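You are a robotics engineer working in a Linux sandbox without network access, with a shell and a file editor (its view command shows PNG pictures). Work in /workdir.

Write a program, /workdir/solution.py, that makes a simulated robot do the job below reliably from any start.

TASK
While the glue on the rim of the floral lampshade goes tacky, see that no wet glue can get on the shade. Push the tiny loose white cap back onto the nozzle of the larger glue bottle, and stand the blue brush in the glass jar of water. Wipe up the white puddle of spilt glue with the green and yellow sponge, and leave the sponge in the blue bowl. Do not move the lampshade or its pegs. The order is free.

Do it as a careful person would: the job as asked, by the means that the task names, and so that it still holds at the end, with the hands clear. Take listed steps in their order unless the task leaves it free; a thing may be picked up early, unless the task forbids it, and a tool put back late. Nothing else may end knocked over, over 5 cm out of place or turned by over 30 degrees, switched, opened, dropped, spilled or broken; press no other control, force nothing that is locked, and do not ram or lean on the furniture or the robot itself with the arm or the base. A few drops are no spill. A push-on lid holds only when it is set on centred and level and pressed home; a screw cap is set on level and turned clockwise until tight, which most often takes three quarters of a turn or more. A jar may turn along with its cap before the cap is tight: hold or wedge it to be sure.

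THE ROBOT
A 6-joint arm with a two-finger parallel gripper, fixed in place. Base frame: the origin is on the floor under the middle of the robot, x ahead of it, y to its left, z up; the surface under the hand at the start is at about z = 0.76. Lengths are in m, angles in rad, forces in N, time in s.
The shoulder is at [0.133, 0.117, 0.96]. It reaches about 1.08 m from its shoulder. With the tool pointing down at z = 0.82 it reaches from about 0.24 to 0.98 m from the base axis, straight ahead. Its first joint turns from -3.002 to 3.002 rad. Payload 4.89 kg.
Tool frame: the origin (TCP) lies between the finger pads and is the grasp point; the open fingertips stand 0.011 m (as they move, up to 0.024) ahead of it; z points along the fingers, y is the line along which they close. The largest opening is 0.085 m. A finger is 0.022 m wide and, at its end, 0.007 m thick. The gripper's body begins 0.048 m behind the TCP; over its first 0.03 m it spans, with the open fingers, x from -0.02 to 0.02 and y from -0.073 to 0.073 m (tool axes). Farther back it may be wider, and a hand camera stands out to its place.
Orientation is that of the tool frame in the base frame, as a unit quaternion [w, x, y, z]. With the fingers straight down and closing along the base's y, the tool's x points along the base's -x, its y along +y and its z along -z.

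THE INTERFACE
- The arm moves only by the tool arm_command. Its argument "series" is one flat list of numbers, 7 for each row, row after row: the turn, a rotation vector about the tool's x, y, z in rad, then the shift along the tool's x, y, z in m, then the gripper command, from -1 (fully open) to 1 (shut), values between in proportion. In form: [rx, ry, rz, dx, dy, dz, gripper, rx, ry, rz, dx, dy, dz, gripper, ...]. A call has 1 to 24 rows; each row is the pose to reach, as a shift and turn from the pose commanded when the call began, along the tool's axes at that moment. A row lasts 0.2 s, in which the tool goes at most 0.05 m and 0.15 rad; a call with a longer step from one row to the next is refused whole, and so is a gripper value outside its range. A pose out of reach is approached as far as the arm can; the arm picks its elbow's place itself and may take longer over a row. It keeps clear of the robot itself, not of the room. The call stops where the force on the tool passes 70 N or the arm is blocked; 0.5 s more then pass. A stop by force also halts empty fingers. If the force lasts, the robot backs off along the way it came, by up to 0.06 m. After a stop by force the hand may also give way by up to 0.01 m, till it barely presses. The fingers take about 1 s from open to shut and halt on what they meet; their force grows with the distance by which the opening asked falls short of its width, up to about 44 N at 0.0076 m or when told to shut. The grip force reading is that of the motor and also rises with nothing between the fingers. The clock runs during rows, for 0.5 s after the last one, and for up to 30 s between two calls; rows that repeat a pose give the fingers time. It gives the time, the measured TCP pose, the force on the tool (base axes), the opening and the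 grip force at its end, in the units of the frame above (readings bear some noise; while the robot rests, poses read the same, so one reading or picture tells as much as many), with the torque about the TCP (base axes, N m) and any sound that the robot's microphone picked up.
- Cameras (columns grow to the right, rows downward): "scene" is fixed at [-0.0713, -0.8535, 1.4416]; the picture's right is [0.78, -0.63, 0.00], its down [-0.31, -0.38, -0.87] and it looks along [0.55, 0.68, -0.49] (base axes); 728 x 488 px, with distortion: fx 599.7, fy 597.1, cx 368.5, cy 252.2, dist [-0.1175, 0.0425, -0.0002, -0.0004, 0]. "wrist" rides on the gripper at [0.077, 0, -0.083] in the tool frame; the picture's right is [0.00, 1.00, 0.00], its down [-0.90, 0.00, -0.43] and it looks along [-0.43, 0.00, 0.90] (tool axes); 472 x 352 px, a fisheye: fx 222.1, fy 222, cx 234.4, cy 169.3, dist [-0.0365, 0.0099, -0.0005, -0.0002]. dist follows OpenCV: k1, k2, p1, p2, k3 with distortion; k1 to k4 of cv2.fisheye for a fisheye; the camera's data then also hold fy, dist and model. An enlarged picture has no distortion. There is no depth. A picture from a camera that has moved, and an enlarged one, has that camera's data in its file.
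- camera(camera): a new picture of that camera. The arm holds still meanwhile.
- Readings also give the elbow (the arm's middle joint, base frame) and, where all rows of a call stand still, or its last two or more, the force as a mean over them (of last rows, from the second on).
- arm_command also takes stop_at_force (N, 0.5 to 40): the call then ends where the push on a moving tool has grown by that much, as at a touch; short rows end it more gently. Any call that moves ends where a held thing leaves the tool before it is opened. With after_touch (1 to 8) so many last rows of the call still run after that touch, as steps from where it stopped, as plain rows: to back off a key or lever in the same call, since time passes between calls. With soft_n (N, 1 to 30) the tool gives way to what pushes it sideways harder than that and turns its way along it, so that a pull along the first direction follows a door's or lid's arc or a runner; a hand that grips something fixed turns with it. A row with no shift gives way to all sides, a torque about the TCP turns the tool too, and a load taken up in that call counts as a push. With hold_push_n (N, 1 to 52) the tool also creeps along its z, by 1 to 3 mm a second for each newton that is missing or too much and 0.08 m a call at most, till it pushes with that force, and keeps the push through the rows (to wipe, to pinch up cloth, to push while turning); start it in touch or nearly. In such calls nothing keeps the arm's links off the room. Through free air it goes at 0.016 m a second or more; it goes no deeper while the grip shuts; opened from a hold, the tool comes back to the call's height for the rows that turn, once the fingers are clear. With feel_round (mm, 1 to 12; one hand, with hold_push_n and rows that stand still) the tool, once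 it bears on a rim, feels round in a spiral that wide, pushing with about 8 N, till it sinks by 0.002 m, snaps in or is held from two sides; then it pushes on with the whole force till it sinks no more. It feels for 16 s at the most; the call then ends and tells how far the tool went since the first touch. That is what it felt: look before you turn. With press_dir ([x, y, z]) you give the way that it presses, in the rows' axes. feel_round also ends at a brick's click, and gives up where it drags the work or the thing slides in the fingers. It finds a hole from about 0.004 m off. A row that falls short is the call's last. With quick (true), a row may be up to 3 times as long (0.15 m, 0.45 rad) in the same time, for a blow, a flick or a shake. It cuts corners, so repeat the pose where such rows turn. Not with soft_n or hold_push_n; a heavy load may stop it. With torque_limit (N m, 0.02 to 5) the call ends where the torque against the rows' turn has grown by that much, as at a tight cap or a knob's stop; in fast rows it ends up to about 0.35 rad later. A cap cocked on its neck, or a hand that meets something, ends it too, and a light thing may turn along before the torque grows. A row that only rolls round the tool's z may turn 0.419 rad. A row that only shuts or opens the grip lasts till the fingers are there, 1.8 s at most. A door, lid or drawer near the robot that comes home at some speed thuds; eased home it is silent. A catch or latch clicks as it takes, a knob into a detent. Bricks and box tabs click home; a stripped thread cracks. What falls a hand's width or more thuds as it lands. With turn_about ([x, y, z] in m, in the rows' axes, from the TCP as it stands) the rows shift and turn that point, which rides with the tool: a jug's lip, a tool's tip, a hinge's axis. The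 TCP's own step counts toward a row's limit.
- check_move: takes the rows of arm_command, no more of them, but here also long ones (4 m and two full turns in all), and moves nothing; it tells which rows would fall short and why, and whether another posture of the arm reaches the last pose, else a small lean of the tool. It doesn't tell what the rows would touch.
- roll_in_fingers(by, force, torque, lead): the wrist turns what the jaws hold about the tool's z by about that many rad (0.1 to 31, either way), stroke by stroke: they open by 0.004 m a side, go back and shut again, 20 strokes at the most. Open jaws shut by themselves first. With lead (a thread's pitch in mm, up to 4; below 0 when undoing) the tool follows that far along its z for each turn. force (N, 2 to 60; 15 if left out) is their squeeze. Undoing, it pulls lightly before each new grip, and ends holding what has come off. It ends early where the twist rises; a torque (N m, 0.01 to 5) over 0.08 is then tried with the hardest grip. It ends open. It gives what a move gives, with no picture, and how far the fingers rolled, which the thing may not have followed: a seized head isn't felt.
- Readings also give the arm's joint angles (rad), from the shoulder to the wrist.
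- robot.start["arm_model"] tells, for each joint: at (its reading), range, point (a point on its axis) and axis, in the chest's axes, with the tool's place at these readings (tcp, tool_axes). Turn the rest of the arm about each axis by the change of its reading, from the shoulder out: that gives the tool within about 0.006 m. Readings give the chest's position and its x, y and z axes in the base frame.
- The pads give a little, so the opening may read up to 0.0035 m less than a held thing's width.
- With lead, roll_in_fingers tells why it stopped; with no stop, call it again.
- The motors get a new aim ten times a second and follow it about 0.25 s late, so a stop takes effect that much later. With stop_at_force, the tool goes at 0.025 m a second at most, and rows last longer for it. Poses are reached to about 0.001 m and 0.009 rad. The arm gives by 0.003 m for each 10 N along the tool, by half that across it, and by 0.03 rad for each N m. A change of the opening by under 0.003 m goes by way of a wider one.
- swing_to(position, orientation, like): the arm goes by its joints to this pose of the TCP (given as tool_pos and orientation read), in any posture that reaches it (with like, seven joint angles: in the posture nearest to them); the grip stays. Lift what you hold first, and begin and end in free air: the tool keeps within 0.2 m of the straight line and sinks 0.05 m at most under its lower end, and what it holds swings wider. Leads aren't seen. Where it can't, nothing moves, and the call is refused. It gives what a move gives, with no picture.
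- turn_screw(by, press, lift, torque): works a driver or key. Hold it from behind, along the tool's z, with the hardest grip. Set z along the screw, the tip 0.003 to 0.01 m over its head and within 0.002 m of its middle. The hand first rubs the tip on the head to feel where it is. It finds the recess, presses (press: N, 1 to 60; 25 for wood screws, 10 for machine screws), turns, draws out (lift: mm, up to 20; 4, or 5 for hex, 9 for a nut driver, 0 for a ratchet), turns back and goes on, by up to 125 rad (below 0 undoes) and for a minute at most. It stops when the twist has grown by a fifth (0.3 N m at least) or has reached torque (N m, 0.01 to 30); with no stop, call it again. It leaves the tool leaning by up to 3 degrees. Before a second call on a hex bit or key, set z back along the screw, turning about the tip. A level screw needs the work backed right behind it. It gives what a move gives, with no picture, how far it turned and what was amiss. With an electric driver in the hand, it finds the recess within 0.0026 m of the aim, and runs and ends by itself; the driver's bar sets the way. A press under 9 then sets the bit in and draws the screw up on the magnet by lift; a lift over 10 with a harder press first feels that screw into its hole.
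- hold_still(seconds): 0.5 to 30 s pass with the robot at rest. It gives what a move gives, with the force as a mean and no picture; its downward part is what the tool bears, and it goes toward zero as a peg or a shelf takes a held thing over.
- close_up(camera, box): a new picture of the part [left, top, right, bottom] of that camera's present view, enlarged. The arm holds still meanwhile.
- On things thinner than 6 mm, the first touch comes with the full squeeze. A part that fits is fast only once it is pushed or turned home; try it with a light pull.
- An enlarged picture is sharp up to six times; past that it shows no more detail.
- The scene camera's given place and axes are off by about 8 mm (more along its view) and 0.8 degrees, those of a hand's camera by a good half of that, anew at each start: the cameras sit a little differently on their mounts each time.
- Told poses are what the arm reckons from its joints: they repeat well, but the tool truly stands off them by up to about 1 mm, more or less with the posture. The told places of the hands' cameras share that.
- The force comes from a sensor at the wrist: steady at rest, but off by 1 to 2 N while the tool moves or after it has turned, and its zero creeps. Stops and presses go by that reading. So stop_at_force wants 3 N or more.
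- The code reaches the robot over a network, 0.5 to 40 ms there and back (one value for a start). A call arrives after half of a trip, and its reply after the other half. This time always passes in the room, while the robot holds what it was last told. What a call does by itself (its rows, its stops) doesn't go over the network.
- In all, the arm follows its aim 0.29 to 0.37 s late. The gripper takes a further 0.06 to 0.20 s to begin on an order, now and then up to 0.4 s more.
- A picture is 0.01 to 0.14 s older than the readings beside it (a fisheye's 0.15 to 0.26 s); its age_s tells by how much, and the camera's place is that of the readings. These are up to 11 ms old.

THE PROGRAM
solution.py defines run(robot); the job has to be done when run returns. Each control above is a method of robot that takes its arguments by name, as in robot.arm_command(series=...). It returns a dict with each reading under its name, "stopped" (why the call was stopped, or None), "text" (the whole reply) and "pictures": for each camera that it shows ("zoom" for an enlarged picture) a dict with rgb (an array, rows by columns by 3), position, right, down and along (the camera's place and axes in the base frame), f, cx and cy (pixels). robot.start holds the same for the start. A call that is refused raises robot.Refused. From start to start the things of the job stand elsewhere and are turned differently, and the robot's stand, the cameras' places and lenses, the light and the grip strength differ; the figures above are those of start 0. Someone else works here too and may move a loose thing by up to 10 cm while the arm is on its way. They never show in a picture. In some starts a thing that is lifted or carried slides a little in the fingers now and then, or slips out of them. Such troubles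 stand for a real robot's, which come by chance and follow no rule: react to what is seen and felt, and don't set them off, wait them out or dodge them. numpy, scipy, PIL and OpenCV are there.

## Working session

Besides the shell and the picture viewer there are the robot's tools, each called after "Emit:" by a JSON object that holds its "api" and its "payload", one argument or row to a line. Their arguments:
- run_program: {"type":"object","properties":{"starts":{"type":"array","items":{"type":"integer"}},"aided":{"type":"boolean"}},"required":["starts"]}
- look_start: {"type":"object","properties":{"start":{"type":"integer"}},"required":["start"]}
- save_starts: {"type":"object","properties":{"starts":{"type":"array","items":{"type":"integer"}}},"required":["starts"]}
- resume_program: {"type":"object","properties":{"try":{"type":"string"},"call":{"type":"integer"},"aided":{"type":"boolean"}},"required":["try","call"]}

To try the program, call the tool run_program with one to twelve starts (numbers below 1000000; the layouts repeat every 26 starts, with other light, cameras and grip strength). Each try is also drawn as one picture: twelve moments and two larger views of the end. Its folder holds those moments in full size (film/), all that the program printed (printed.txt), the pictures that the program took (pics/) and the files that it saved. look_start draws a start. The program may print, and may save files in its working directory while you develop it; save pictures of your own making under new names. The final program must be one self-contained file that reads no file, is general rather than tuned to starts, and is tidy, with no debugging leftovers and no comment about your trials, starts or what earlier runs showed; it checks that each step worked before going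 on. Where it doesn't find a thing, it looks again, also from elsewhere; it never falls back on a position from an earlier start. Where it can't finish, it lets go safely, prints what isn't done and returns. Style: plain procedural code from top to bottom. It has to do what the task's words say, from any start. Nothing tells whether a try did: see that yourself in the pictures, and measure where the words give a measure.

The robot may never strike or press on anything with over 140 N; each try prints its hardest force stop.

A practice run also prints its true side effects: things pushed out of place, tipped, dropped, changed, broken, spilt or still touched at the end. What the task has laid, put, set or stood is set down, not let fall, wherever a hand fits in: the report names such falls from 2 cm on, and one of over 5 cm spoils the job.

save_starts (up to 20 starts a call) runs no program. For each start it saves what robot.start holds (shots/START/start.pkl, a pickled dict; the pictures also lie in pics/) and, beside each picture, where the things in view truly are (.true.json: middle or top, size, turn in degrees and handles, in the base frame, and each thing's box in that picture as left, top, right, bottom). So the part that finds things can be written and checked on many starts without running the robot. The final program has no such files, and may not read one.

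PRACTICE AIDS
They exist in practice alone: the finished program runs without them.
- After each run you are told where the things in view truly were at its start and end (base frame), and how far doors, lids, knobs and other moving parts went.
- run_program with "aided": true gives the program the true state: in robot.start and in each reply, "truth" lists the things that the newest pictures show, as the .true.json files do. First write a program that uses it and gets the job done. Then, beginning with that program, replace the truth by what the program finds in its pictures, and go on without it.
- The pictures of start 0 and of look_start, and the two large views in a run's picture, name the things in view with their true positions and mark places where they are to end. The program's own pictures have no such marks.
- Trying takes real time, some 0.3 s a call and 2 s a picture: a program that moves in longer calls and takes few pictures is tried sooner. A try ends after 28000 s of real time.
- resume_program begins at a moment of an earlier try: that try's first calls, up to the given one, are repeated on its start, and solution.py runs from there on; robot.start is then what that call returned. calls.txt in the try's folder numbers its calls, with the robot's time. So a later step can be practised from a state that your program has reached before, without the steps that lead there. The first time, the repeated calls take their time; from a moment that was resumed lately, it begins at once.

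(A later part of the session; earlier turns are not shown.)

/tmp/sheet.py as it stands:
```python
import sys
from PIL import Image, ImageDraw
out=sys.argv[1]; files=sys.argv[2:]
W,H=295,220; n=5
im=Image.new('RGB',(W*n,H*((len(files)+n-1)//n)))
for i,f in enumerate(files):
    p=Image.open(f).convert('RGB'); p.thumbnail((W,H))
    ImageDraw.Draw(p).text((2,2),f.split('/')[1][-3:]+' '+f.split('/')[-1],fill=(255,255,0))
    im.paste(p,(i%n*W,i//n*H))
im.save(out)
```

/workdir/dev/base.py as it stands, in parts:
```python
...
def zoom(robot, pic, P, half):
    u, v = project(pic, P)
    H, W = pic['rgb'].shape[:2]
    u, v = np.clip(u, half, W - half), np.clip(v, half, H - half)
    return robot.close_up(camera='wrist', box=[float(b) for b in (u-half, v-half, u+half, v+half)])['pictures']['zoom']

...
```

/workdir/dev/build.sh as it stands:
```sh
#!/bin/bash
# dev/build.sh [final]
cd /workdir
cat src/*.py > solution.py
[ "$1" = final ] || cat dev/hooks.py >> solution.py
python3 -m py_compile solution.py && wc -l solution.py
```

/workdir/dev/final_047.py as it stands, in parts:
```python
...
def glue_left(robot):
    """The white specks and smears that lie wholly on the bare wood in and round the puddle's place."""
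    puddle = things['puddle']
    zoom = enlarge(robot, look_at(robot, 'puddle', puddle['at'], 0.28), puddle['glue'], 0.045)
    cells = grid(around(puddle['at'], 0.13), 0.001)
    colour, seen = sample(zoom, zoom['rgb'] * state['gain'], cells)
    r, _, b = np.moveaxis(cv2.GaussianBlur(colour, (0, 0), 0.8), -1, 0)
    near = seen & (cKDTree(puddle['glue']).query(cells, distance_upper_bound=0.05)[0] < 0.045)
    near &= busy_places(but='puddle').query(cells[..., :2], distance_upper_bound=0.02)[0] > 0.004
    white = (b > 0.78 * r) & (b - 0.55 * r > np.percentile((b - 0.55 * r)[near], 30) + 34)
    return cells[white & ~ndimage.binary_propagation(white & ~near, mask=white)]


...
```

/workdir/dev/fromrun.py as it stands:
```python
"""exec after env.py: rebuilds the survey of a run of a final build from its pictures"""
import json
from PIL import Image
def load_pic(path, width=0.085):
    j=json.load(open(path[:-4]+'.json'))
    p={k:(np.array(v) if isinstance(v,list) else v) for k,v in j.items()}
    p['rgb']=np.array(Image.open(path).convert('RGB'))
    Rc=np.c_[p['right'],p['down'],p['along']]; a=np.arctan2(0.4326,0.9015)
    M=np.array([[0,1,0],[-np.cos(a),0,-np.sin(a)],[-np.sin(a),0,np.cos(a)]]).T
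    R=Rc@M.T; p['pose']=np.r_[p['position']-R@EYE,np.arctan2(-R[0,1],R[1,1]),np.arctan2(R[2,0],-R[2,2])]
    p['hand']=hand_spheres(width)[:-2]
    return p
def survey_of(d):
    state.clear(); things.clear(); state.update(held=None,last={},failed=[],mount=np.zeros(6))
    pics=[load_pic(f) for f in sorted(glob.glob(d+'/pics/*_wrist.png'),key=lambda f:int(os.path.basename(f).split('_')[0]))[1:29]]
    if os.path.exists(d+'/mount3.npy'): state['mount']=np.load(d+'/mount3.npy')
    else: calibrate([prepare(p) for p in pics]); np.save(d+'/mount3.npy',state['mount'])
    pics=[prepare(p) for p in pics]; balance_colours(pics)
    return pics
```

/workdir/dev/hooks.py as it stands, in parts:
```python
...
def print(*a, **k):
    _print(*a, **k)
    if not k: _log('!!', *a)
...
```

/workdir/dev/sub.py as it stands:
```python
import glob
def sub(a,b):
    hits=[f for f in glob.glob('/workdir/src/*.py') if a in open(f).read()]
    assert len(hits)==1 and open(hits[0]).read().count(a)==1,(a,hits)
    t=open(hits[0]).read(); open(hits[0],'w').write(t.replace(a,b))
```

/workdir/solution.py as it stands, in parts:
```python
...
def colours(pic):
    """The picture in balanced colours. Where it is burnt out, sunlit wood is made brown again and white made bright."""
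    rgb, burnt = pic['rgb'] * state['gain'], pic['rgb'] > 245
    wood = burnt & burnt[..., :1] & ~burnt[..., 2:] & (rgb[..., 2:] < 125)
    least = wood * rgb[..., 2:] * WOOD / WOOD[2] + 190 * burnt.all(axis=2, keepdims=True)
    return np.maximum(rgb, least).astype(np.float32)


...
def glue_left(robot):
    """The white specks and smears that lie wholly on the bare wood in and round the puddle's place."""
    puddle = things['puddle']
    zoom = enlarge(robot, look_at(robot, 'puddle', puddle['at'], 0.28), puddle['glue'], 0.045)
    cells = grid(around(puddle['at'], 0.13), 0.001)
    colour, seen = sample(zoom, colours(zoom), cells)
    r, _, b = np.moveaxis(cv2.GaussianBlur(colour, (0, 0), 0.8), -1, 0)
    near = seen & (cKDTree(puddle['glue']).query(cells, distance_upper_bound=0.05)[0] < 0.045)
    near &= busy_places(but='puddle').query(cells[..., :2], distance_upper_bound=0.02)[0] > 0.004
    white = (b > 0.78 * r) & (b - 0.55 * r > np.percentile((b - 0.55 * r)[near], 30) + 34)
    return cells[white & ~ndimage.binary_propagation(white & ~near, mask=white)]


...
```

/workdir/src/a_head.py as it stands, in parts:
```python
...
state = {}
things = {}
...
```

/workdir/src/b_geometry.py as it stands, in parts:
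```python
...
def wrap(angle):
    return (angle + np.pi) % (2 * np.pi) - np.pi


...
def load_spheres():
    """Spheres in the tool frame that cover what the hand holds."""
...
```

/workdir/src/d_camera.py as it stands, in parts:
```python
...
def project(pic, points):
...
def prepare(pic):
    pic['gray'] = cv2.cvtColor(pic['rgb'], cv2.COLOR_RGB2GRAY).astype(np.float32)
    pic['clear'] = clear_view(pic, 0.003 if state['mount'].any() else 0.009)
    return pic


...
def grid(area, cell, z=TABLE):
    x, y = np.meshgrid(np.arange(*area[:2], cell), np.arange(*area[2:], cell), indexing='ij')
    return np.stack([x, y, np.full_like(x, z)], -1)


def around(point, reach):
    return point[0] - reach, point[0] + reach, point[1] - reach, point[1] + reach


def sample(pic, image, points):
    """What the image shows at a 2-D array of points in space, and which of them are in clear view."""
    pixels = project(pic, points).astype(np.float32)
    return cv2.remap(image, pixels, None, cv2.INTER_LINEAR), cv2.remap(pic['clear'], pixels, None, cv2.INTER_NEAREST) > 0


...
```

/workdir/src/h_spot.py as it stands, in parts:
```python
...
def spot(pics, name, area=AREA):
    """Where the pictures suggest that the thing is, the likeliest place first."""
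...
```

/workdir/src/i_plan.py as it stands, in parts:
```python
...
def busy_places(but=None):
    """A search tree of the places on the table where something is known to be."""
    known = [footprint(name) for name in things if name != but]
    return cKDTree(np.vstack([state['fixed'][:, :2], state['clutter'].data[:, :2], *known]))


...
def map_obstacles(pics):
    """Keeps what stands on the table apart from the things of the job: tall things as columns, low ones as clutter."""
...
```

```bash
cd /workdir && cp solution.py dev/final_052.py; cat /tmp/b0.txt /tmp/b1.txt | sort | cut -c1-170; a=runs/052_start437/pics; L=$(ls $a/*.png | awk -F/ '{split($4,n,"_"); print n[1]+0, $0}' | sort -n | cut -d' ' -f2); echo "$L" | sed -n '31,50p' | xargs -n1 basename | tr '\n' ' '; python3 /tmp/sheet.py /tmp/a.png $(echo "$L" | sed -n '31,47p') $(echo "$L" | grep zoom | sed -n '20p') runs/052_start437/film/00_*.png runs/052_start437/film/11_*.png
```

```text
412 1 bot 0.72,-0.51 f0.68; jar 0.56,-0.27 f0.73; bow 0.43,-0.63 f0.94; spo 0.57,-0.48; bru 0.34,-0.17; cap 0.70,-0.45 f0.85; pud 0.59,-0.60; fits 0.68 0.73 0.94 0.85 jar
412 195 fits 0.69 0.69 0.93 0.86 jar2 5.5
412 65 fits 0.68 0.74 0.95 0.86 jar2 10.1
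413 1 bot 0.79,-0.43 f0.73; jar 0.59,-0.32 f0.77; bow 0.42,-0.58 f0.94; spo 0.62,-0.53; bru 0.42,-0.12; cap 0.75,-0.50 f0.74; pud 0.64,-0.66; fits 0.73 0.77 0.94 0.74 jar
413 195 fits 0.71 0.77 0.93 0.77 jar2 10.0
413 65 fits 0.74 0.79 0.94 0.75 jar2 9.9
414 1 bot 0.62,-0.56 f0.69; jar 0.50,-0.30 f0.74; bow 0.34,-0.79 f0.83; spo 0.52,-0.53; bru 0.32,-0.33; cap 0.65,-0.50 f0.69; pud 0.55,-0.66; fits 0.69 0.74 0.83 0.69 jar
414 195 fits 0.69 0.73 0.80 0.70 jar2 7.4
414 65 fits 0.70 0.74 0.83 0.70 jar2 8.8
415 1 bot 0.80,-0.53 f0.66; jar 0.61,-0.32 f0.71; bow 0.38,-0.54 f0.93; spo 0.62,-0.54; bru 0.33,-0.38; cap 0.75,-0.50 f0.74; pud 0.65,-0.66; fits 0.66 0.71 0.93 0.74 jar
415 195 fits 0.65 0.68 0.91 0.77 jar2 2.9
415 65 fits 0.66 0.73 0.93 0.74 jar2 6.5
416 1 bot 0.75,-0.21 f0.82; jar 0.56,-0.27 f0.72; bow 0.37,-0.36 f0.93; spo 0.57,-0.48; bru 0.25,-0.13; cap 0.70,-0.45 f0.70; pud 0.60,-0.60; fits 0.82 0.72 0.93 0.70 jar
416 195 fits 0.82 0.71 0.93 0.75 jar2 3.2
416 65 fits 0.82 0.72 0.93 0.71 jar2 3.7
417 1 fits 0.67 0.73 0.94 0.75 jar2 6.2
417 195 fits 0.68 0.71 0.93 0.81 jar2 5.1
417 65 fits 0.68 0.73 0.94 0.76 jar2 6.4
418 1 fits 0.60 0.76 0.94 0.78 jar2 9.8
418 195 fits 0.60 0.75 0.93 0.83 jar2 9.7
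418 65 fits 0.61 0.77 0.94 0.78 jar2 9.9
419 1 fits 0.60 0.78 0.94 0.75 jar2 11.3
419 195 fits 0.53 0.78 0.93 0.80 jar2 8.6
419 65 fits 0.61 0.78 0.94 0.76 jar2 11.7
420 1 fits 0.78 0.80 0.91 0.73 jar2 7.9
420 195 fits 0.78 0.80 0.91 0.78 jar2 18.8
420 65 fits 0.78 0.80 0.91 0.74 jar2 8.1
421 1 fits 0.73 0.75 0.94 0.81 jar2 7.9
421 195 fits 0.74 0.75 0.93 0.83 jar2 6.6
421 65 fits 0.74 0.77 0.94 0.82 jar2 8.4
422 1 fits 0.75 0.76 0.92 0.68 jar2 4.7
422 195 fits 0.77 0.76 0.92 0.78 jar2 6.6
422 65 fits 0.76 0.75 0.92 0.69 jar2 3.8
423 1 fits 0.77 0.82 0.94 0.76 jar2 12.6
423 195 fits 0.74 0.82 0.93 0.80 jar2 9.4
423 65 fits 0.77 0.83 0.94 0.76 jar2 9.8
424 1 fits 0.73 0.77 0.94 0.76 jar2 4.4
424 195 fits 0.75 0.76 0.93 0.81 jar2 6.1
424 65 fits 0.74 0.77 0.95 0.77 jar2 9.5
425 1 fits 0.76 0.74 0.92 0.75 jar2 8.3
425 195 fits 0.82 0.72 0.91 0.81 jar2 8.4
425 65 fits 0.77 0.74 0.93 0.76 jar2 7.6
426 1 fits 0.81 0.80 0.91 0.83 jar2 9.7
426 195 fits 0.81 0.80 0.90 0.84 jar2 8.2
426 65 fits 0.82 0.80 0.92 0.84 jar2 9.9
427 1 fits 0.83 0.74 0.93 0.74 jar2 7.2
427 195 fits 0.82 0.70 0.91 0.81 jar2 6.3
427 65 fits 0.83 0.74 0.93 0.75 jar2 7.3
428 1 fits 0.61 0.80 0.92 0.83 jar2 9.1
428 195 fits 0.60 0.80 0.92 0.83 jar2 9.5
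428 65 fits 0.62 0.80 0.92 0.83 jar2 8.6
429 1 fits 0.67 0.70 0.92 0.74 jar2 7.4
429 195 fits 0.67 0.72 0.92 0.76 jar2 5.2
429 65 fits 0.67 0.69 0.92 0.75 jar2 6.3
430 1 fits 0.76 0.74 0.91 0.72 jar2 8.3
430 195 fits 0.76 0.72 0.91 0.76 jar2 6.9
430 65 fits 0.77 0.75 0.92 0.73 jar2 8.3
431 1 fits 0.66 0.70 0.93 0.70 jar2 6.3
431 195 fits 0.63 0.67 0.93 0.78 jar2 5.8
431 65 fits 0.66 0.70 0.94 0.70 jar2 6.4
432 1 fits 0.74 0.76 0.93 0.86 jar2 8.5
432 195 fits 0.74 0.75 0.92 0.87 jar2 7.1
432 65 fits 0.75 0.77 0.93 0.88 jar2 9.9
433 1 fits 0.67 0.75 0.92 0.82 jar2 9.7
433 195 fits 0.66 0.75 0.92 0.84 jar2 8.5
433 65 fits 0.67 0.76 0.92 0.82 jar2 7.3
434 1 fits 0.86 0.72 0.93 0.71 jar2 8.5
434 195 fits 0.88 0.68 0.92 0.81 jar2 5.3
434 65 fits 0.87 0.73 0.93 0.72 jar2 9.4
435 1 fits 0.68 0.73 0.83 0.70 jar2 6.8
435 195 fits 0.66 0.71 0.80 0.70 jar2 3.9
435 65 fits 0.69 0.72 0.83 0.71 jar2 6.1
436 1 fits 0.66 0.73 0.95 0.76 jar2 5.0
436 195 fits 0.66 0.68 0.93 0.83 jar2 3.2
436 65 fits 0.66 0.70 0.95 0.76 jar2 4.6
437 1 bot 0.71,-0.34 f0.65; jar 0.51,-0.27 f0.54; bow 0.32,-0.73 f0.79; spo 0.52,-0.48; bru 0.21,-0.17; cap 0.65,-0.45 f0.77; pud 0.55,-0.61; fits 0.65 0.54 0.79 0.77 jar
103_wrist.png 104_zoom.png 109_wrist.png 110_zoom.png 114_wrist.png 115_zoom.png 122_wrist.png 131_wrist.png 132_zoom.png 138_wrist.png 166_wrist.png 167_zoom.png 186_wrist.png 187_zoom.png 207_wrist.png 208_zoom.png 230_wrist.png 231_zoom.png 250_wrist.png 251_zoom.png 
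```

View /tmp/a.png

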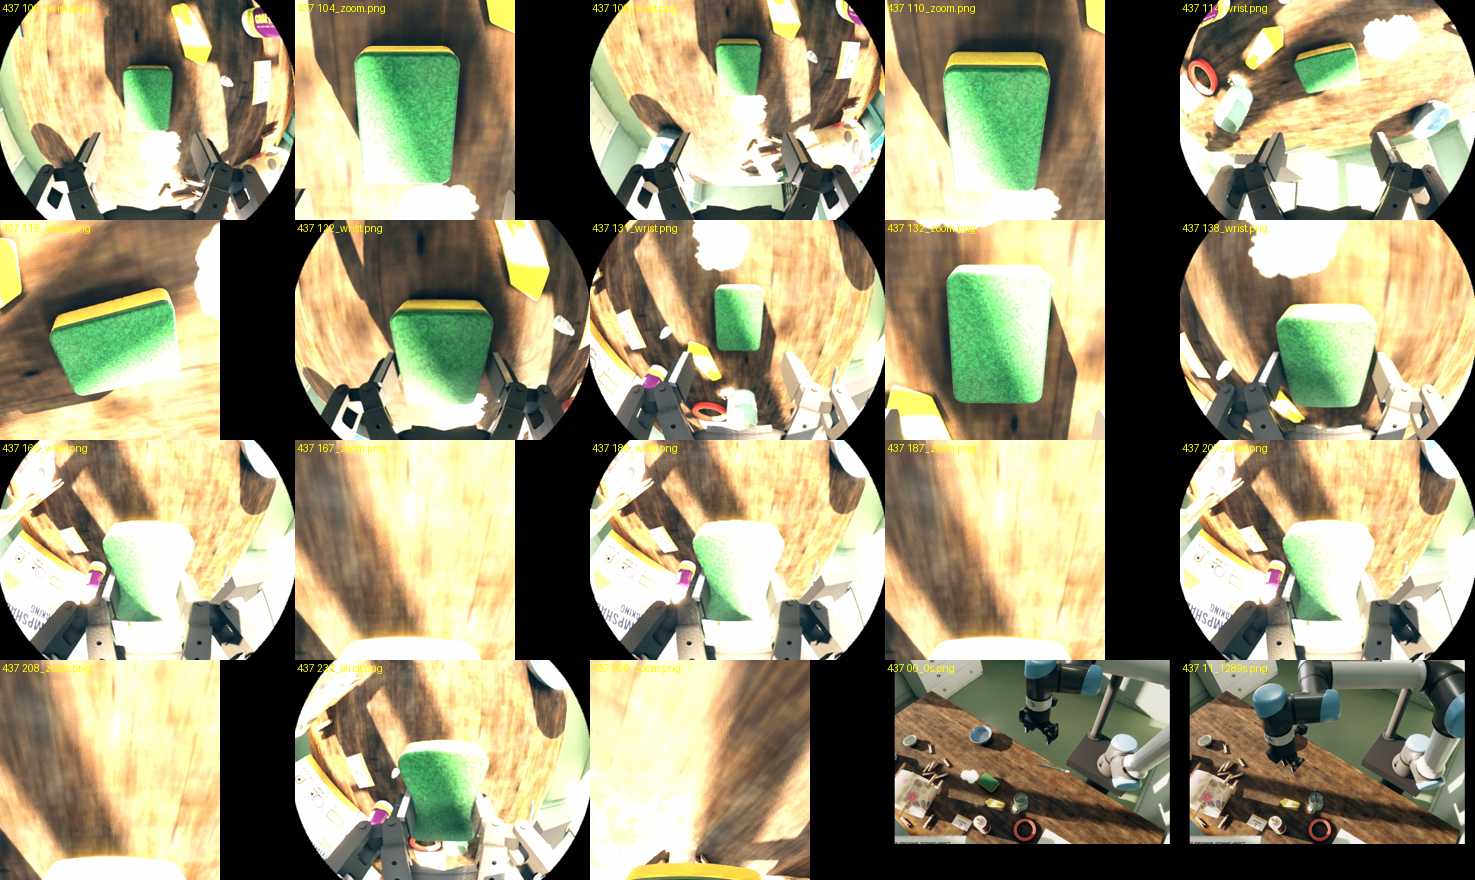

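```bash
cd /workdir && cat > dev/t66.py <<'E'
exec(open('/workdir/dev/env.py').read()); exec(open('/workdir/dev/fromrun.py').read())
num=lambda f:int(os.path.basename(f).split('_')[0])
def score(zoom):
    puddle=things['puddle']; cells = grid(around(puddle['at'], 0.13), 0.001)
    colour, seen = sample(zoom, zoom['rgb']*state['gain'], cells)
    r, _, b = np.moveaxis(cv2.GaussianBlur(colour, (0, 0), 0.8), -1, 0)
    near = seen & (cKDTree(puddle['glue']).query(cells, distance_upper_bound=0.05)[0] < 0.045)
    near &= BUSY.query(cells[..., :2], distance_upper_bound=0.02)[0] > 0.004
    if not near.any(): return None
    pale=b-0.55*r
    white = (b > 0.78 * r) & (pale > np.percentile(pale[near], 30) + 34)
    white &= ~ndimage.binary_propagation(white & ~near, mask=white)
    g=ndimage.morphological_gradient(pale,7)
    return int(white.sum()), int(g[white].max()) if white.any() else 0
for d in sys.argv[1:]:
    pics=survey_of(d)
    things['puddle']=spot(pics,'puddle')[0]
    for n in ('sponge','cap'): things[n]=spot(pics,n)[0]
    map_obstacles(pics); BUSY0=busy_places(but='puddle'); del things['sponge']; BUSY1=busy_places(but='puddle')
    BUSY=BUSY0; print(d,'with puddle',[score(p) for p in sorted(pics,key=lambda p:np.linalg.norm(p['position']-things['puddle']['at']))[:10]])
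    BUSY=BUSY1; out=[]
    for f in sorted(glob.glob(d+'/pics/*_zoom.png'),key=num):
        z=load_pic(f,0.045); state['held']={'name':'sponge','at':np.zeros(3)}; z['hand']=np.vstack([z['hand'],load_spheres()]); state['held']=None
        px=project(z,things['puddle']['at'])
        if num(f)>125+15*d.endswith('437') and np.abs(px/z['rgb'].shape[0]-0.5).max()<0.2: out.append((num(f),score(prepare(z))))
    print('  after',out,flush=True)
E
export OMP_NUM_THREADS=1 OPENBLAS_NUM_THREADS=1; (timeout 200 python3 dev/t66.py runs/052_start437 > /tmp/b0.txt 2>&1 & timeout 200 python3 dev/t66.py runs/049_start424 runs/050_start436 > /tmp/b1.txt 2>&1; wait); cat /tmp/b0.txt /tmp/b1.txt
```

```text
runs/052_start437 with puddle [(4152, 49), (4595, 49), (6798, 45), (0, 0), (6751, 44), (4735, 49), (0, 0), (5809, 49), (6696, 37), (6579, 43)]
  after [(167, (1083, 46)), (187, (517, 40)), (208, (403, 38)), (231, (220, 41)), (251, (846, 47)), (278, (131, 34)), (300, (229, 42)), (319, (507, 45)), (347, (441, 45)), (375, (140, 38)), (394, (163, 41)), (416, (324, 45)), (442, (29, 34)), (461, (520, 37)), (479, (219, 29)), (500, (172, 34)), (519, (65, 40)), (538, (72, 40)), (559, (184, 35)), (577, (148, 29)), (596, (203, 35))]
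runs/049_start424 with puddle [(6361, 81), (6511, 97), (0, 0), (6442, 89), (6505, 91), (33, 49), (6488, 92), (6494, 86), (6463, 90), (6465, 89)]
  after [(140, (0, 0))]
runs/050_start436 with puddle [(6575, 94), (6547, 91), (0, 0), (6633, 92), (6609, 90), (0, 0), (0, 0), (6582, 88), (6607, 83), (6633, 89)]
  after [(141, (0, 0))]
```

```bash
cd /workdir && python3 - <<'E'
t=open('dev/t66.py').read()
t=t.replace("    g=ndimage.morphological_gradient(pale,7)\n    return int(white.sum()), int(g[white].max()) if white.any() else 0",
"    raw=cv2.GaussianBlur(sample(zoom,zoom['rgb'],cells)[0],(0,0),0.8).min(2)\n    return white, white&(raw>250), zoom['pose'][3], near")
t=t[:t.index("    BUSY=BUSY0")]+'''    BUSY=BUSY0; P=[score(p) for p in sorted(pics,key=lambda p:np.linalg.norm(p['position']-things['puddle']['at']))[:10]]
    print('puddle',[(int(p[0].sum()),int(p[1].sum())) for p in P])
    BUSY=BUSY1; out=[]
    for f in sorted(glob.glob(d+'/pics/*_zoom.png'),key=num):
        z=load_pic(f,0.045); state['held']={'name':'sponge','at':np.zeros(3)}; z['hand']=np.vstack([z['hand'],load_spheres()]); state['held']=None
        px=project(z,things['puddle']['at'])
        if num(f)>140 and np.abs(px/z['rgb'].shape[0]-0.5).max()<0.2: out.append(score(prepare(z)))
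    print([(round(float(o[2]),1),int(o[0].sum()),int(o[1].sum())) for o in out])
    for k in (0,1): print(sorted(int((a[k]&b[k]).sum()) for i,a in enumerate(out) for b in out[:i] if abs(wrap(a[2]-b[2]))>1.2)[::8])
'''
open('dev/t67.py','w').write(t)
E
OMP_NUM_THREADS=1 timeout 200 python3 dev/t67.py runs/052_start437
```

```text
puddle [(4152, 3454), (4595, 3869), (6798, 5835), (0, 0), (6751, 5813), (4735, 3985), (0, 0), (5809, 4749), (6696, 6091), (6579, 5554)]
[(1.6, 1083, 96), (1.6, 517, 43), (1.6, 403, 27), (1.6, 220, 0), (1.6, 846, 78), (1.6, 131, 0), (1.0, 229, 0), (1.0, 507, 10), (1.0, 441, 0), (-0.5, 140, 0), (-0.5, 163, 0), (-0.5, 324, 3), (-0.5, 29, 0), (-1.0, 520, 61), (-1.0, 219, 11), (-1.0, 172, 0), (-1.1, 65, 0), (-1.0, 72, 0), (-2.4, 184, 0), (-2.4, 148, 0), (-2.4, 203, 0)]
[0, 0, 0, 0, 0, 0, 2, 14, 16, 19, 26, 60, 85, 99, 104, 120, 186]
[0, 0, 0, 0, 0, 0, 0, 0, 0, 0, 0, 0, 0, 0, 0, 0, 1]
```

```bash
cd /workdir && python3 - <<'E'
exec(open('dev/sub.py').read())
sub("sample(zoom, colours(zoom), cells)","sample(zoom, zoom['rgb'] * state['gain'], cells)")
sub("""    return cells[white & ~ndimage.binary_propagation(white & ~near, mask=white)]
""","""    white &= ~ndimage.binary_propagation(white & ~near, mask=white)
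    if state['gain'][2] < 0.55:  # in so bright a picture, only what is wholly burnt out is whiter than sunlit wood
        white &= b > 250 * state['gain'][2]
    return cells[white]
""")
E
dev/build.sh final && cp solution.py dev/final_053.py && diff dev/final_052.py solution.py; pgrep -fa "dev/t6" | head -3
```

```text
1369 solution.py
1054c1054
<     colour, seen = sample(zoom, colours(zoom), cells)
---
>     colour, seen = sample(zoom, zoom['rgb'] * state['gain'], cells)
1059c1059,1062
<     return cells[white & ~ndimage.binary_propagation(white & ~near, mask=white)]
---
>     white &= ~ndimage.binary_propagation(white & ~near, mask=white)
>     if state['gain'][2] < 0.55:  # in so bright a picture, only what is wholly burnt out is whiter than sunlit wood
>         white &= b > 250 * state['gain'][2]
>     return cells[white]
```

Emit:
{"api": "run_program", "payload": {
  "starts": [437,438,439,440,441,442,443,444,445,446,447]
}}

```text
start 437: the program ran to its end; ended at 777 s after 477 calls; force stops 0; side effects: none; picture: runs/053_start437/film.png
truly, at the start (base frame, m): glue nozzle middle [0.706, -0.335, 0.919], turned -68.0 degrees; glue brush middle [0.236, -0.259, 0.764], turned 108.0 degrees; brush jar middle [0.51, -0.27, 0.805], turned -90.0 degrees; sponge middle [0.52, -0.48, 0.776]; water bowl middle [0.32, -0.73, 0.783], turned -111.0 degrees
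truly, at the end (base frame, m): glue nozzle middle [0.706, -0.335, 0.919], turned -67.0 degrees; glue brush middle [0.51, -0.271, 0.858], turned -76.0 degrees; brush jar middle [0.51, -0.27, 0.805], turned -90.0 degrees; sponge middle [0.319, -0.731, 0.79]; water bowl middle [0.32, -0.73, 0.783], turned -111.0 degrees; nozzle cap middle [0.706, -0.335, 0.934], turned -27.0 degrees; large glue bottle middle [0.706, -0.335, 0.834], turned -67.0 degrees; tucking tool middle [0.586, -0.382, 0.765], turned -65.0 degrees; kit box lid middle [0.872, -0.389, 0.914], turned to 0.0 degrees (shut 0.0, open 170.0); double-sided tape roll middle [0.6, -0.18, 0.766], turned -90.0 degrees; clothes peg middle [0.707, -0.639, 0.91], turned 17.0 degrees; lampshade kit box middle [0.887, -0.371, 0.914], turned -52.0 degrees; peg lever middle [0.712, -0.644, 0.907], turned to 7.3 degrees (shut 0.0, open 15.0)
truly, parts that move: kit box lid turns from 0 (shut) to 170 (open) degrees: 0 at the start, 0 to 0 on the way, 0 at the end; peg lever turns from 0 (shut) to 15 (open) degrees: 7.3 at the start, 7.3 to 7.3 on the way, 7.3 at the end; peg lever turns from 0 (shut) to 15 (open) degrees: 7.3 at the start, 7.3 to 7.3 on the way, 7.3 at the end; peg lever turns from 0 (shut) to 15 (open) degrees: 7.3 at the start, 7.3 to 7.3 on the way, 7.3 at the end; peg lever turns from 0 (shut) to 15 (open) degrees: 7.3 at the start, 7.3 to 7.3 on the way, 7.3 at the end; peg lever turns from 0 (shut) to 15 (open) degrees: -0 at the start, -0 to -0 on the way, -0 at the end; lamp switch turns from -11 (shut) to 11 (open) degrees: -11 at the start, -11 to -11 on the way, -11 at the end; peg lever turns from 0 (shut) to 15 (open) degrees: -0 at the start, -0 to -0 on the way, -0 at the end
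Setback: the sponge is not where it was
Setback: the sponge is not where it was
Setback: there is still glue on the table
Setback: there is still glue on the table
Setback: there is still glue on the table
All done.

start 438: the program ran to its end; ended at 410 s after 302 calls; force stops 0; side effects: none; picture: runs/053_start438/film.png
truly, at the start (base frame, m): glue nozzle middle [0.722, -0.51, 0.919], turned -159.0 degrees; glue brush middle [0.428, -0.144, 0.764], turned -158.0 degrees; brush jar middle [0.56, -0.27, 0.805], turned -90.0 degrees; sponge middle [0.57, -0.48, 0.776]; water bowl middle [0.43, -0.63, 0.783], turned 51.0 degrees
truly, at the end (base frame, m): glue nozzle middle [0.723, -0.51, 0.919], turned -159.0 degrees; glue brush middle [0.54, -0.275, 0.846], turned 13.0 degrees; brush jar middle [0.56, -0.27, 0.805], turned -90.0 degrees; sponge middle [0.432, -0.63, 0.79]; water bowl middle [0.43, -0.63, 0.783], turned 51.0 degrees; nozzle cap middle [0.723, -0.51, 0.934], turned -93.0 degrees; tucking tool middle [0.636, -0.381, 0.765], turned -65.0 degrees; large glue bottle middle [0.723, -0.51, 0.834], turned -159.0 degrees; double-sided tape roll middle [0.65, -0.18, 0.766], turned -90.0 degrees; clothes peg middle [0.757, -0.639, 0.91], turned 17.0 degrees
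truly, parts that move: kit box lid turns from 0 (shut) to 170 (open) degrees: 0 at the start, 0 to 0 on the way, 0 at the end; peg lever turns from 0 (shut) to 15 (open) degrees: 7.3 at the start, 7.3 to 7.3 on the way, 7.3 at the end; peg lever turns from 0 (shut) to 15 (open) degrees: 7.3 at the start, 7.3 to 7.3 on the way, 7.3 at the end; peg lever turns from 0 (shut) to 15 (open) degrees: -0 at the start, -0 to -0 on the way, -0 at the end; peg lever turns from 0 (shut) to 15 (open) degrees: 7.3 at the start, 7.3 to 7.3 on the way, 7.3 at the end; peg lever turns from 0 (shut) to 15 (open) degrees: 7.3 at the start, 7.3 to 7.3 on the way, 7.3 at the end; lamp switch turns from -11 (shut) to 11 (open) degrees: -11 at the start, -11 to -11 on the way, -11 at the end; peg lever turns from 0 (shut) to 15 (open) degrees: -0 at the start, -0 to -0 on the way, -0 at the end
Setback: the brush is not where it was
All done.

start 439: the program ran to its end; ended at 311 s after 230 calls; force stops 0; side effects: none; picture: runs/053_start439/film.png
truly, at the start (base frame, m): glue nozzle middle [0.791, -0.431, 0.919], turned 74.0 degrees; glue brush middle [0.383, -0.207, 0.764], turned 66.0 degrees; brush jar middle [0.59, -0.314, 0.805], turned 31.0 degrees; sponge middle [0.62, -0.53, 0.776]; water bowl middle [0.425, -0.582, 0.783], turned 124.0 degrees; tucking tool middle [0.686, -0.432, 0.765], turned -65.0 degrees
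truly, at the end (base frame, m): glue nozzle middle [0.791, -0.431, 0.919], turned 74.0 degrees; glue brush middle [0.601, -0.297, 0.846], turned -122.0 degrees; brush jar middle [0.59, -0.314, 0.805], turned 31.0 degrees; sponge middle [0.426, -0.584, 0.79]; water bowl middle [0.425, -0.582, 0.783], turned 124.0 degrees; nozzle cap middle [0.791, -0.431, 0.934], turned -90.0 degrees; large glue bottle middle [0.791, -0.431, 0.834], turned 74.0 degrees; tucking tool middle [0.686, -0.432, 0.765], turned -65.0 degrees; double-sided tape roll middle [0.7, -0.23, 0.766], turned -90.0 degrees
truly, parts that move: peg lever turns from 0 (shut) to 15 (open) degrees: 7.3 at the start, 7.3 to 7.3 on the way, 7.3 at the end; peg lever turns from 0 (shut) to 15 (open) degrees: 7.3 at the start, 7.3 to 7.3 on the way, 7.3 at the end; peg lever turns from 0 (shut) to 15 (open) degrees: 7.3 at the start, 7.3 to 7.3 on the way, 7.3 at the end; kit box lid turns from 0 (shut) to 170 (open) degrees: 0 at the start, 0 to 0 on the way, 0 at the end; peg lever turns from 0 (shut) to 15 (open) degrees: 7.3 at the start, 7.3 to 7.3 on the way, 7.3 at the end; lamp switch turns from -11 (shut) to 11 (open) degrees: -11 at the start, -11 to -11 on the way, -11 at the end; peg lever turns from 0 (shut) to 15 (open) degrees: -0 at the start, -0 to -0 on the way, -0 at the end; peg lever turns from 0 (shut) to 15 (open) degrees: -0 at the start, -0 to -0 on the way, -0 at the end
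All done.

start 440: the program ran to its end; ended at 326 s after 242 calls; force stops 0; side effects: none; picture: runs/053_start440/film.png
truly, at the start (base frame, m): glue nozzle middle [0.616, -0.559, 0.919], turned -10.0 degrees; glue brush middle [0.306, -0.235, 0.764], turned -81.0 degrees; brush jar middle [0.503, -0.303, 0.805], turned -91.0 degrees; sponge middle [0.52, -0.53, 0.776]; water bowl middle [0.337, -0.791, 0.783], turned -134.0 degrees
truly, at the end (base frame, m): glue nozzle middle [0.618, -0.557, 0.919], turned -10.0 degrees; glue brush middle [0.518, -0.29, 0.846], turned -136.0 degrees; brush jar middle [0.503, -0.303, 0.805], turned -91.0 degrees; sponge middle [0.338, -0.793, 0.79]; water bowl middle [0.337, -0.791, 0.783], turned -134.0 degrees; nozzle cap middle [0.618, -0.557, 0.934], turned -93.0 degrees; large glue bottle middle [0.618, -0.557, 0.834], turned -10.0 degrees; tucking tool middle [0.586, -0.431, 0.765], turned -65.0 degrees; double-sided tape roll middle [0.6, -0.23, 0.766], turned -90.0 degrees; kit box lid middle [0.872, -0.439, 0.914], turned to 0.0 degrees (shut 0.0, open 170.0); lampshade kit box middle [0.887, -0.42, 0.914], turned -52.0 degrees
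truly, parts that move: kit box lid turns from 0 (shut) to 170 (open) degrees: 0 at the start, 0 to 0 on the way, 0 at the end; lamp switch turns from -11 (shut) to 11 (open) degrees: -11 at the start, -11 to -11 on the way, -11 at the end; peg lever turns from 0 (shut) to 15 (open) degrees: 7.3 at the start, 7.3 to 7.3 on the way, 7.3 at the end; peg lever turns from 0 (shut) to 15 (open) degrees: 7.3 at the start, 7.3 to 7.3 on the way, 7.3 at the end; peg lever turns from 0 (shut) to 15 (open) degrees: 7.3 at the start, 7.3 to 7.3 on the way, 7.3 at the end; peg lever turns from 0 (shut) to 15 (open) degrees: 7.3 at the start, 7.3 to 7.3 on the way, 7.3 at the end; peg lever turns from 0 (shut) to 15 (open) degrees: 7.3 at the start, 7.3 to 7.3 on the way, 7.3 at the end; peg lever turns from 0 (shut) to 15 (open) degrees: -0 at the start, -0 to -0 on the way, -0 at the end
All done.

start 441: the program ran to its end; ended at 380 s after 289 calls; force stops 0; side effects: none; picture: runs/053_start441/film.png
truly, at the start (base frame, m): glue nozzle middle [0.799, -0.528, 0.919], turned 4.0 degrees; glue brush middle [0.356, -0.291, 0.764], turned -106.0 degrees; brush jar middle [0.61, -0.32, 0.805], turned -90.0 degrees; sponge middle [0.622, -0.543, 0.776]; water bowl middle [0.376, -0.535, 0.783], turned -3.0 degrees; lining panel middle [0.685, -0.05, 0.76], turned -86.0 degrees
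truly, at the end (base frame, m): glue nozzle middle [0.8, -0.529, 0.919], turned 6.0 degrees; glue brush middle [0.628, -0.328, 0.846], turned 156.0 degrees; brush jar middle [0.61, -0.32, 0.805], turned -90.0 degrees; sponge middle [0.375, -0.536, 0.79]; water bowl middle [0.376, -0.535, 0.783], turned -3.0 degrees; nozzle cap middle [0.8, -0.529, 0.934], turned -84.0 degrees; tucking tool middle [0.686, -0.432, 0.765], turned -65.0 degrees; double-sided tape roll middle [0.7, -0.23, 0.766], turned -90.0 degrees
truly, parts that move: peg lever turns from 0 (shut) to 15 (open) degrees: 7.3 at the start, 7.3 to 7.3 on the way, 7.3 at the end; peg lever turns from 0 (shut) to 15 (open) degrees: 7.3 at the start, 7.3 to 7.3 on the way, 7.3 at the end; peg lever turns from 0 (shut) to 15 (open) degrees: 7.3 at the start, 7.3 to 7.3 on the way, 7.3 at the end; kit box lid turns from 0 (shut) to 170 (open) degrees: 0 at the start, 0 to 0 on the way, 0 at the end; peg lever turns from 0 (shut) to 15 (open) degrees: 7.3 at the start, -0 to 7.3 on the way, 7.3 at the end; lamp switch turns from -11 (shut) to 11 (open) degrees: -11 at the start, -11 to -11 on the way, -11 at the end; peg lever turns from 0 (shut) to 15 (open) degrees: -0 at the start, -0 to -0 on the way, -0 at the end; peg lever turns from 0 (shut) to 15 (open) degrees: -0 at the start, -0 to -0 on the way, -0 at the end
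Setback: a move ended early: the thing has left the fingers
All done.

start 442: the program ran to its end; ended at 315 s after 234 calls; force stops 0; side effects: none; picture: runs/053_start442/film.png
truly, at the start (base frame, m): glue nozzle middle [0.753, -0.213, 0.919], turned -1.0 degrees; glue brush middle [0.34, -0.164, 0.764], turned 158.0 degrees; brush jar middle [0.56, -0.27, 0.805], turned -90.0 degrees; sponge middle [0.57, -0.48, 0.776]; water bowl middle [0.372, -0.354, 0.783], turned -10.0 degrees
truly, at the end (base frame, m): glue nozzle middle [0.753, -0.213, 0.919], turned -1.0 degrees; glue brush middle [0.54, -0.266, 0.846], turned -20.0 degrees; brush jar middle [0.56, -0.27, 0.805], turned -90.0 degrees; sponge middle [0.373, -0.356, 0.79]; water bowl middle [0.372, -0.354, 0.783], turned -10.0 degrees; nozzle cap middle [0.753, -0.213, 0.934], turned -103.0 degrees; large glue bottle middle [0.753, -0.213, 0.834], turned -1.0 degrees; tucking tool middle [0.636, -0.382, 0.765], turned -65.0 degrees; double-sided tape roll middle [0.65, -0.18, 0.766], turned -90.0 degrees; clothes peg middle [0.757, -0.639, 0.91], turned 17.0 degrees; kit box lid middle [0.922, -0.389, 0.914], turned to 0.0 degrees (shut 0.0, open 170.0)
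truly, parts that move: kit box lid turns from 0 (shut) to 170 (open) degrees: 0 at the start, 0 to 0 on the way, 0 at the end; peg lever turns from 0 (shut) to 15 (open) degrees: 7.3 at the start, 7.3 to 7.3 on the way, 7.3 at the end; peg lever turns from 0 (shut) to 15 (open) degrees: 7.3 at the start, 7.3 to 7.3 on the way, 7.3 at the end; peg lever turns from 0 (shut) to 15 (open) degrees: 7.3 at the start, 7.3 to 7.3 on the way, 7.3 at the end; peg lever turns from 0 (shut) to 15 (open) degrees: -0 at the start, -0 to -0 on the way, -0 at the end; peg lever turns from 0 (shut) to 15 (open) degrees: 7.3 at the start, 7.3 to 7.3 on the way, 7.3 at the end; lamp switch turns from -11 (shut) to 11 (open) degrees: -11 at the start, -11 to -11 on the way, -11 at the end; peg lever turns from 0 (shut) to 15 (open) degrees: -0 at the start, -0 to -0 on the way, -0 at the end
All done.

start 443: the program ran to its end; ended at 309 s after 230 calls; force stops 0; side effects: none; picture: runs/053_start443/film.png
truly, at the start (base frame, m): glue nozzle middle [0.851, -0.166, 0.919], turned -106.0 degrees; glue brush middle [0.323, -0.152, 0.764], turned 49.0 degrees; brush jar middle [0.729, -0.282, 0.805], turned -92.0 degrees; sponge middle [0.57, -0.48, 0.776]; water bowl middle [0.415, -0.51, 0.783], turned -75.0 degrees; tucking tool middle [0.636, -0.382, 0.765], turned -65.0 degrees
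truly, at the end (base frame, m): glue nozzle middle [0.851, -0.166, 0.919], turned -106.0 degrees; glue brush middle [0.735, -0.259, 0.854], turned -105.0 degrees; brush jar middle [0.729, -0.282, 0.805], turned -92.0 degrees; sponge middle [0.416, -0.51, 0.79]; water bowl middle [0.415, -0.51, 0.783], turned -75.0 degrees; tucking tool middle [0.636, -0.382, 0.765], turned -65.0 degrees; nozzle cap middle [0.851, -0.166, 0.934], turned -135.0 degrees; double-sided tape roll middle [0.65, -0.18, 0.766], turned -90.0 degrees; clothes peg middle [0.757, -0.639, 0.91], turned 17.0 degrees
truly, parts that move: kit box lid turns from 0 (shut) to 170 (open) degrees: 0 at the start, 0 to 0 on the way, 0 at the end; peg lever turns from 0 (shut) to 15 (open) degrees: 7.3 at the start, 7.3 to 7.3 on the way, 7.3 at the end; peg lever turns from 0 (shut) to 15 (open) degrees: 7.3 at the start, 7.3 to 7.3 on the way, 7.3 at the end; peg lever turns from 0 (shut) to 15 (open) degrees: 7.3 at the start, 7.3 to 7.3 on the way, 7.3 at the end; peg lever turns from 0 (shut) to 15 (open) degrees: -0 at the start, -0 to -0 on the way, -0 at the end; peg lever turns from 0 (shut) to 15 (open) degrees: -0 at the start, -0 to -0 on the way, -0 at the end; peg lever turns from 0 (shut) to 15 (open) degrees: 7.3 at the start, 7.3 to 7.3 on the way, 7.3 at the end; lamp switch turns from -11 (shut) to 11 (open) degrees: -11 at the start, -11 to -11 on the way, -11 at the end
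All done.

start 444: the program did not end by itself; ended at 78 s after 85 calls; force stops 0; side effects: sponge was laid on the spill, not wiped over it; picture: runs/053_start444/film.png
truly, at the start (base frame, m): glue nozzle middle [0.773, -0.401, 0.919], turned -167.0 degrees; glue brush middle [0.441, -0.155, 0.764], turned 5.0 degrees; brush jar middle [0.587, -0.31, 0.805], turned 124.0 degrees; sponge middle [0.62, -0.53, 0.776]; water bowl middle [0.436, -0.693, 0.783], turned 19.0 degrees; light bulb middle [0.915, 0.05, 1.087], turned -90.0 degrees; shade ring middle [0.915, 0.05, 1.03], turned -90.0 degrees; lining panel middle [0.685, -0.05, 0.76], turned -86.0 degrees; double-sided tape roll middle [0.7, -0.23, 0.766], turned -90.0 degrees; swing tag middle [0.66, 0.14, 0.76], turned -10.0 degrees
truly, at the end (base frame, m): glue nozzle middle [0.773, -0.401, 0.919], turned -167.0 degrees; glue brush middle [0.441, -0.155, 0.764], turned 5.0 degrees; brush jar middle [0.587, -0.31, 0.805], turned 124.0 degrees; sponge middle [0.62, -0.53, 0.776]; water bowl middle [0.436, -0.693, 0.783], turned 19.0 degrees; large glue bottle middle [0.773, -0.401, 0.834], turned -167.0 degrees; tucking tool middle [0.686, -0.431, 0.765], turned -65.0 degrees; clothes peg middle [0.807, -0.689, 0.91], turned 17.0 degrees; peg lever middle [0.812, -0.694, 0.907], turned to 7.3 degrees (shut 0.0, open 15.0); nozzle cap middle [0.75, -0.5, 0.774], turned -90.0 degrees
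truly, parts that move: peg lever turns from 0 (shut) to 15 (open) degrees: 7.3 at the start, 7.3 to 7.3 on the way, 7.3 at the end; peg lever turns from 0 (shut) to 15 (open) degrees: 7.3 at the start, 7.3 to 7.3 on the way, 7.3 at the end; peg lever turns from 0 (shut) to 15 (open) degrees: 7.3 at the start, 7.3 to 7.3 on the way, 7.3 at the end; kit box lid turns from 0 (shut) to 170 (open) degrees: 0 at the start, 0 to 0 on the way, 0 at the end; peg lever turns from 0 (shut) to 15 (open) degrees: 7.3 at the start, 7.3 to 7.3 on the way, 7.3 at the end; lamp switch turns from -11 (shut) to 11 (open) degrees: -11 at the start, -11 to -11 on the way, -11 at the end

start 445: the program ran to its end; ended at 324 s after 245 calls; force stops 0; side effects: none; picture: runs/053_start445/film.png
truly, at the start (base frame, m): glue nozzle middle [0.789, -0.344, 0.919], turned 1.0 degrees; glue brush middle [0.307, -0.224, 0.764], turned -83.0 degrees; brush jar middle [0.536, -0.279, 0.805], turned 154.0 degrees; sponge middle [0.57, -0.48, 0.776]; water bowl middle [0.39, -0.634, 0.783], turned 124.0 degrees; light bulb middle [0.865, 0.1, 1.087], turned -90.0 degrees; shade ring middle [0.865, 0.1, 1.03], turned -90.0 degrees
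truly, at the end (base frame, m): glue nozzle middle [0.789, -0.343, 0.919], turned 1.0 degrees; glue brush middle [0.555, -0.27, 0.846], turned -152.0 degrees; brush jar middle [0.536, -0.279, 0.805], turned 154.0 degrees; sponge middle [0.391, -0.636, 0.79]; water bowl middle [0.39, -0.634, 0.783], turned 124.0 degrees; nozzle cap middle [0.789, -0.343, 0.934], turned -32.0 degrees; tucking tool middle [0.636, -0.382, 0.765], turned -65.0 degrees; large glue bottle middle [0.789, -0.343, 0.834], turned 1.0 degrees; double-sided tape roll middle [0.65, -0.18, 0.766], turned -90.0 degrees; clothes peg middle [0.757, -0.639, 0.91], turned 17.0 degrees; kit box lid middle [0.922, -0.389, 0.914], turned to 0.0 degrees (shut 0.0, open 170.0)
truly, parts that move: kit box lid turns from 0 (shut) to 170 (open) degrees: 0 at the start, 0 to 0 on the way, 0 at the end; peg lever turns from 0 (shut) to 15 (open) degrees: 7.3 at the start, 7.3 to 7.3 on the way, 7.3 at the end; peg lever turns from 0 (shut) to 15 (open) degrees: 7.3 at the start, 7.3 to 7.3 on the way, 7.3 at the end; peg lever turns from 0 (shut) to 15 (open) degrees: 7.3 at the start, 7.3 to 7.3 on the way, 7.3 at the end; peg lever turns from 0 (shut) to 15 (open) degrees: -0 at the start, -0 to -0 on the way, -0 at the end; peg lever turns from 0 (shut) to 15 (open) degrees: 7.3 at the start, 7.3 to 7.3 on the way, 7.3 at the end; lamp switch turns from -11 (shut) to 11 (open) degrees: -11 at the start, -11 to -11 on the way, -11 at the end; peg lever turns from 0 (shut) to 15 (open) degrees: -0 at the start, -0 to -0 on the way, -0 at the end
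All done.

start 446: the program ran to its end; ended at 324 s after 241 calls; force stops 0; side effects: none; picture: runs/053_start446/film.png
truly, at the start (base frame, m): glue nozzle middle [0.747, -0.562, 0.919], turned 96.0 degrees; glue brush middle [0.487, -0.179, 0.764], turned 105.0 degrees; brush jar middle [0.535, -0.331, 0.805], turned 70.0 degrees; sponge middle [0.57, -0.53, 0.776]; water bowl middle [0.45, -0.837, 0.783], turned -20.0 degrees
truly, at the end (base frame, m): glue nozzle middle [0.748, -0.562, 0.919], turned 96.0 degrees; glue brush middle [0.526, -0.349, 0.846], turned 60.0 degrees; brush jar middle [0.535, -0.331, 0.805], turned 70.0 degrees; sponge middle [0.45, -0.839, 0.79]; water bowl middle [0.45, -0.837, 0.783], turned -20.0 degrees; nozzle cap middle [0.748, -0.562, 0.934], turned -90.0 degrees; tucking tool middle [0.636, -0.432, 0.765], turned -65.0 degrees; double-sided tape roll middle [0.65, -0.23, 0.766], turned -90.0 degrees
truly, parts that move: peg lever turns from 0 (shut) to 15 (open) degrees: 7.3 at the start, 7.3 to 7.3 on the way, 7.3 at the end; peg lever turns from 0 (shut) to 15 (open) degrees: 7.3 at the start, 7.3 to 7.3 on the way, 7.3 at the end; peg lever turns from 0 (shut) to 15 (open) degrees: 7.3 at the start, 7.3 to 7.3 on the way, 7.3 at the end; kit box lid turns from 0 (shut) to 170 (open) degrees: 0 at the start, 0 to 0 on the way, 0 at the end; peg lever turns from 0 (shut) to 15 (open) degrees: 7.3 at the start, 7.3 to 7.3 on the way, 7.3 at the end; lamp switch turns from -11 (shut) to 11 (open) degrees: -11 at the start, -11 to -11 on the way, -11 at the end; peg lever turns from 0 (shut) to 15 (open) degrees: -0 at the start, -0 to -0 on the way, -0 at the end; peg lever turns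 from 0 (shut) to 15 (open) degrees: -0 at the start, -0 to -0 on the way, -0 at the end
All done.

start 447: the program ran to its end; ended at 318 s after 231 calls; force stops 0; side effects: none; picture: runs/053_start447/film.png
truly, at the start (base frame, m): glue nozzle middle [0.888, -0.113, 0.919], turned -172.0 degrees; glue brush middle [0.408, -0.289, 0.764], turned -71.0 degrees; brush jar middle [0.589, -0.207, 0.805], turned -39.0 degrees; sponge middle [0.62, -0.43, 0.776]; water bowl middle [0.487, -0.593, 0.783], turned 58.0 degrees
truly, at the end (base frame, m): glue nozzle middle [0.887, -0.111, 0.919], turned -172.0 degrees; glue brush middle [0.595, -0.23, 0.855], turned 105.0 degrees; brush jar middle [0.589, -0.207, 0.805], turned -39.0 degrees; sponge middle [0.486, -0.594, 0.79]; water bowl middle [0.487, -0.593, 0.783], turned 58.0 degrees; tucking tool middle [0.686, -0.332, 0.765], turned -65.0 degrees; clothes peg middle [0.807, -0.589, 0.91], turned 17.0 degrees
truly, parts that move: peg lever turns from 0 (shut) to 15 (open) degrees: 7.3 at the start, 7.3 to 7.3 on the way, 7.3 at the end; peg lever turns from 0 (shut) to 15 (open) degrees: 7.3 at the start, 7.3 to 7.3 on the way, 7.3 at the end; peg lever turns from 0 (shut) to 15 (open) degrees: 7.3 at the start, 7.3 to 7.3 on the way, 7.3 at the end; peg lever turns from 0 (shut) to 15 (open) degrees: -0 at the start, -0 to -0 on the way, -0 at the end; peg lever turns from 0 (shut) to 15 (open) degrees: -0 at the start, -0 to -0 on the way, -0 at the end; peg lever turns from 0 (shut) to 15 (open) degrees: 7.3 at the start, 7.3 to 7.3 on the way, 7.3 at the end; kit box lid turns from 0 (shut) to 170 (open) degrees: 0 at the start, 0 to 0 on the way, 0 at the end; peg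 lever turns from 0 (shut) to 15 (open) degrees: 7.3 at the start, 7.3 to 7.3 on the way, 7.3 at the end
All done.
```

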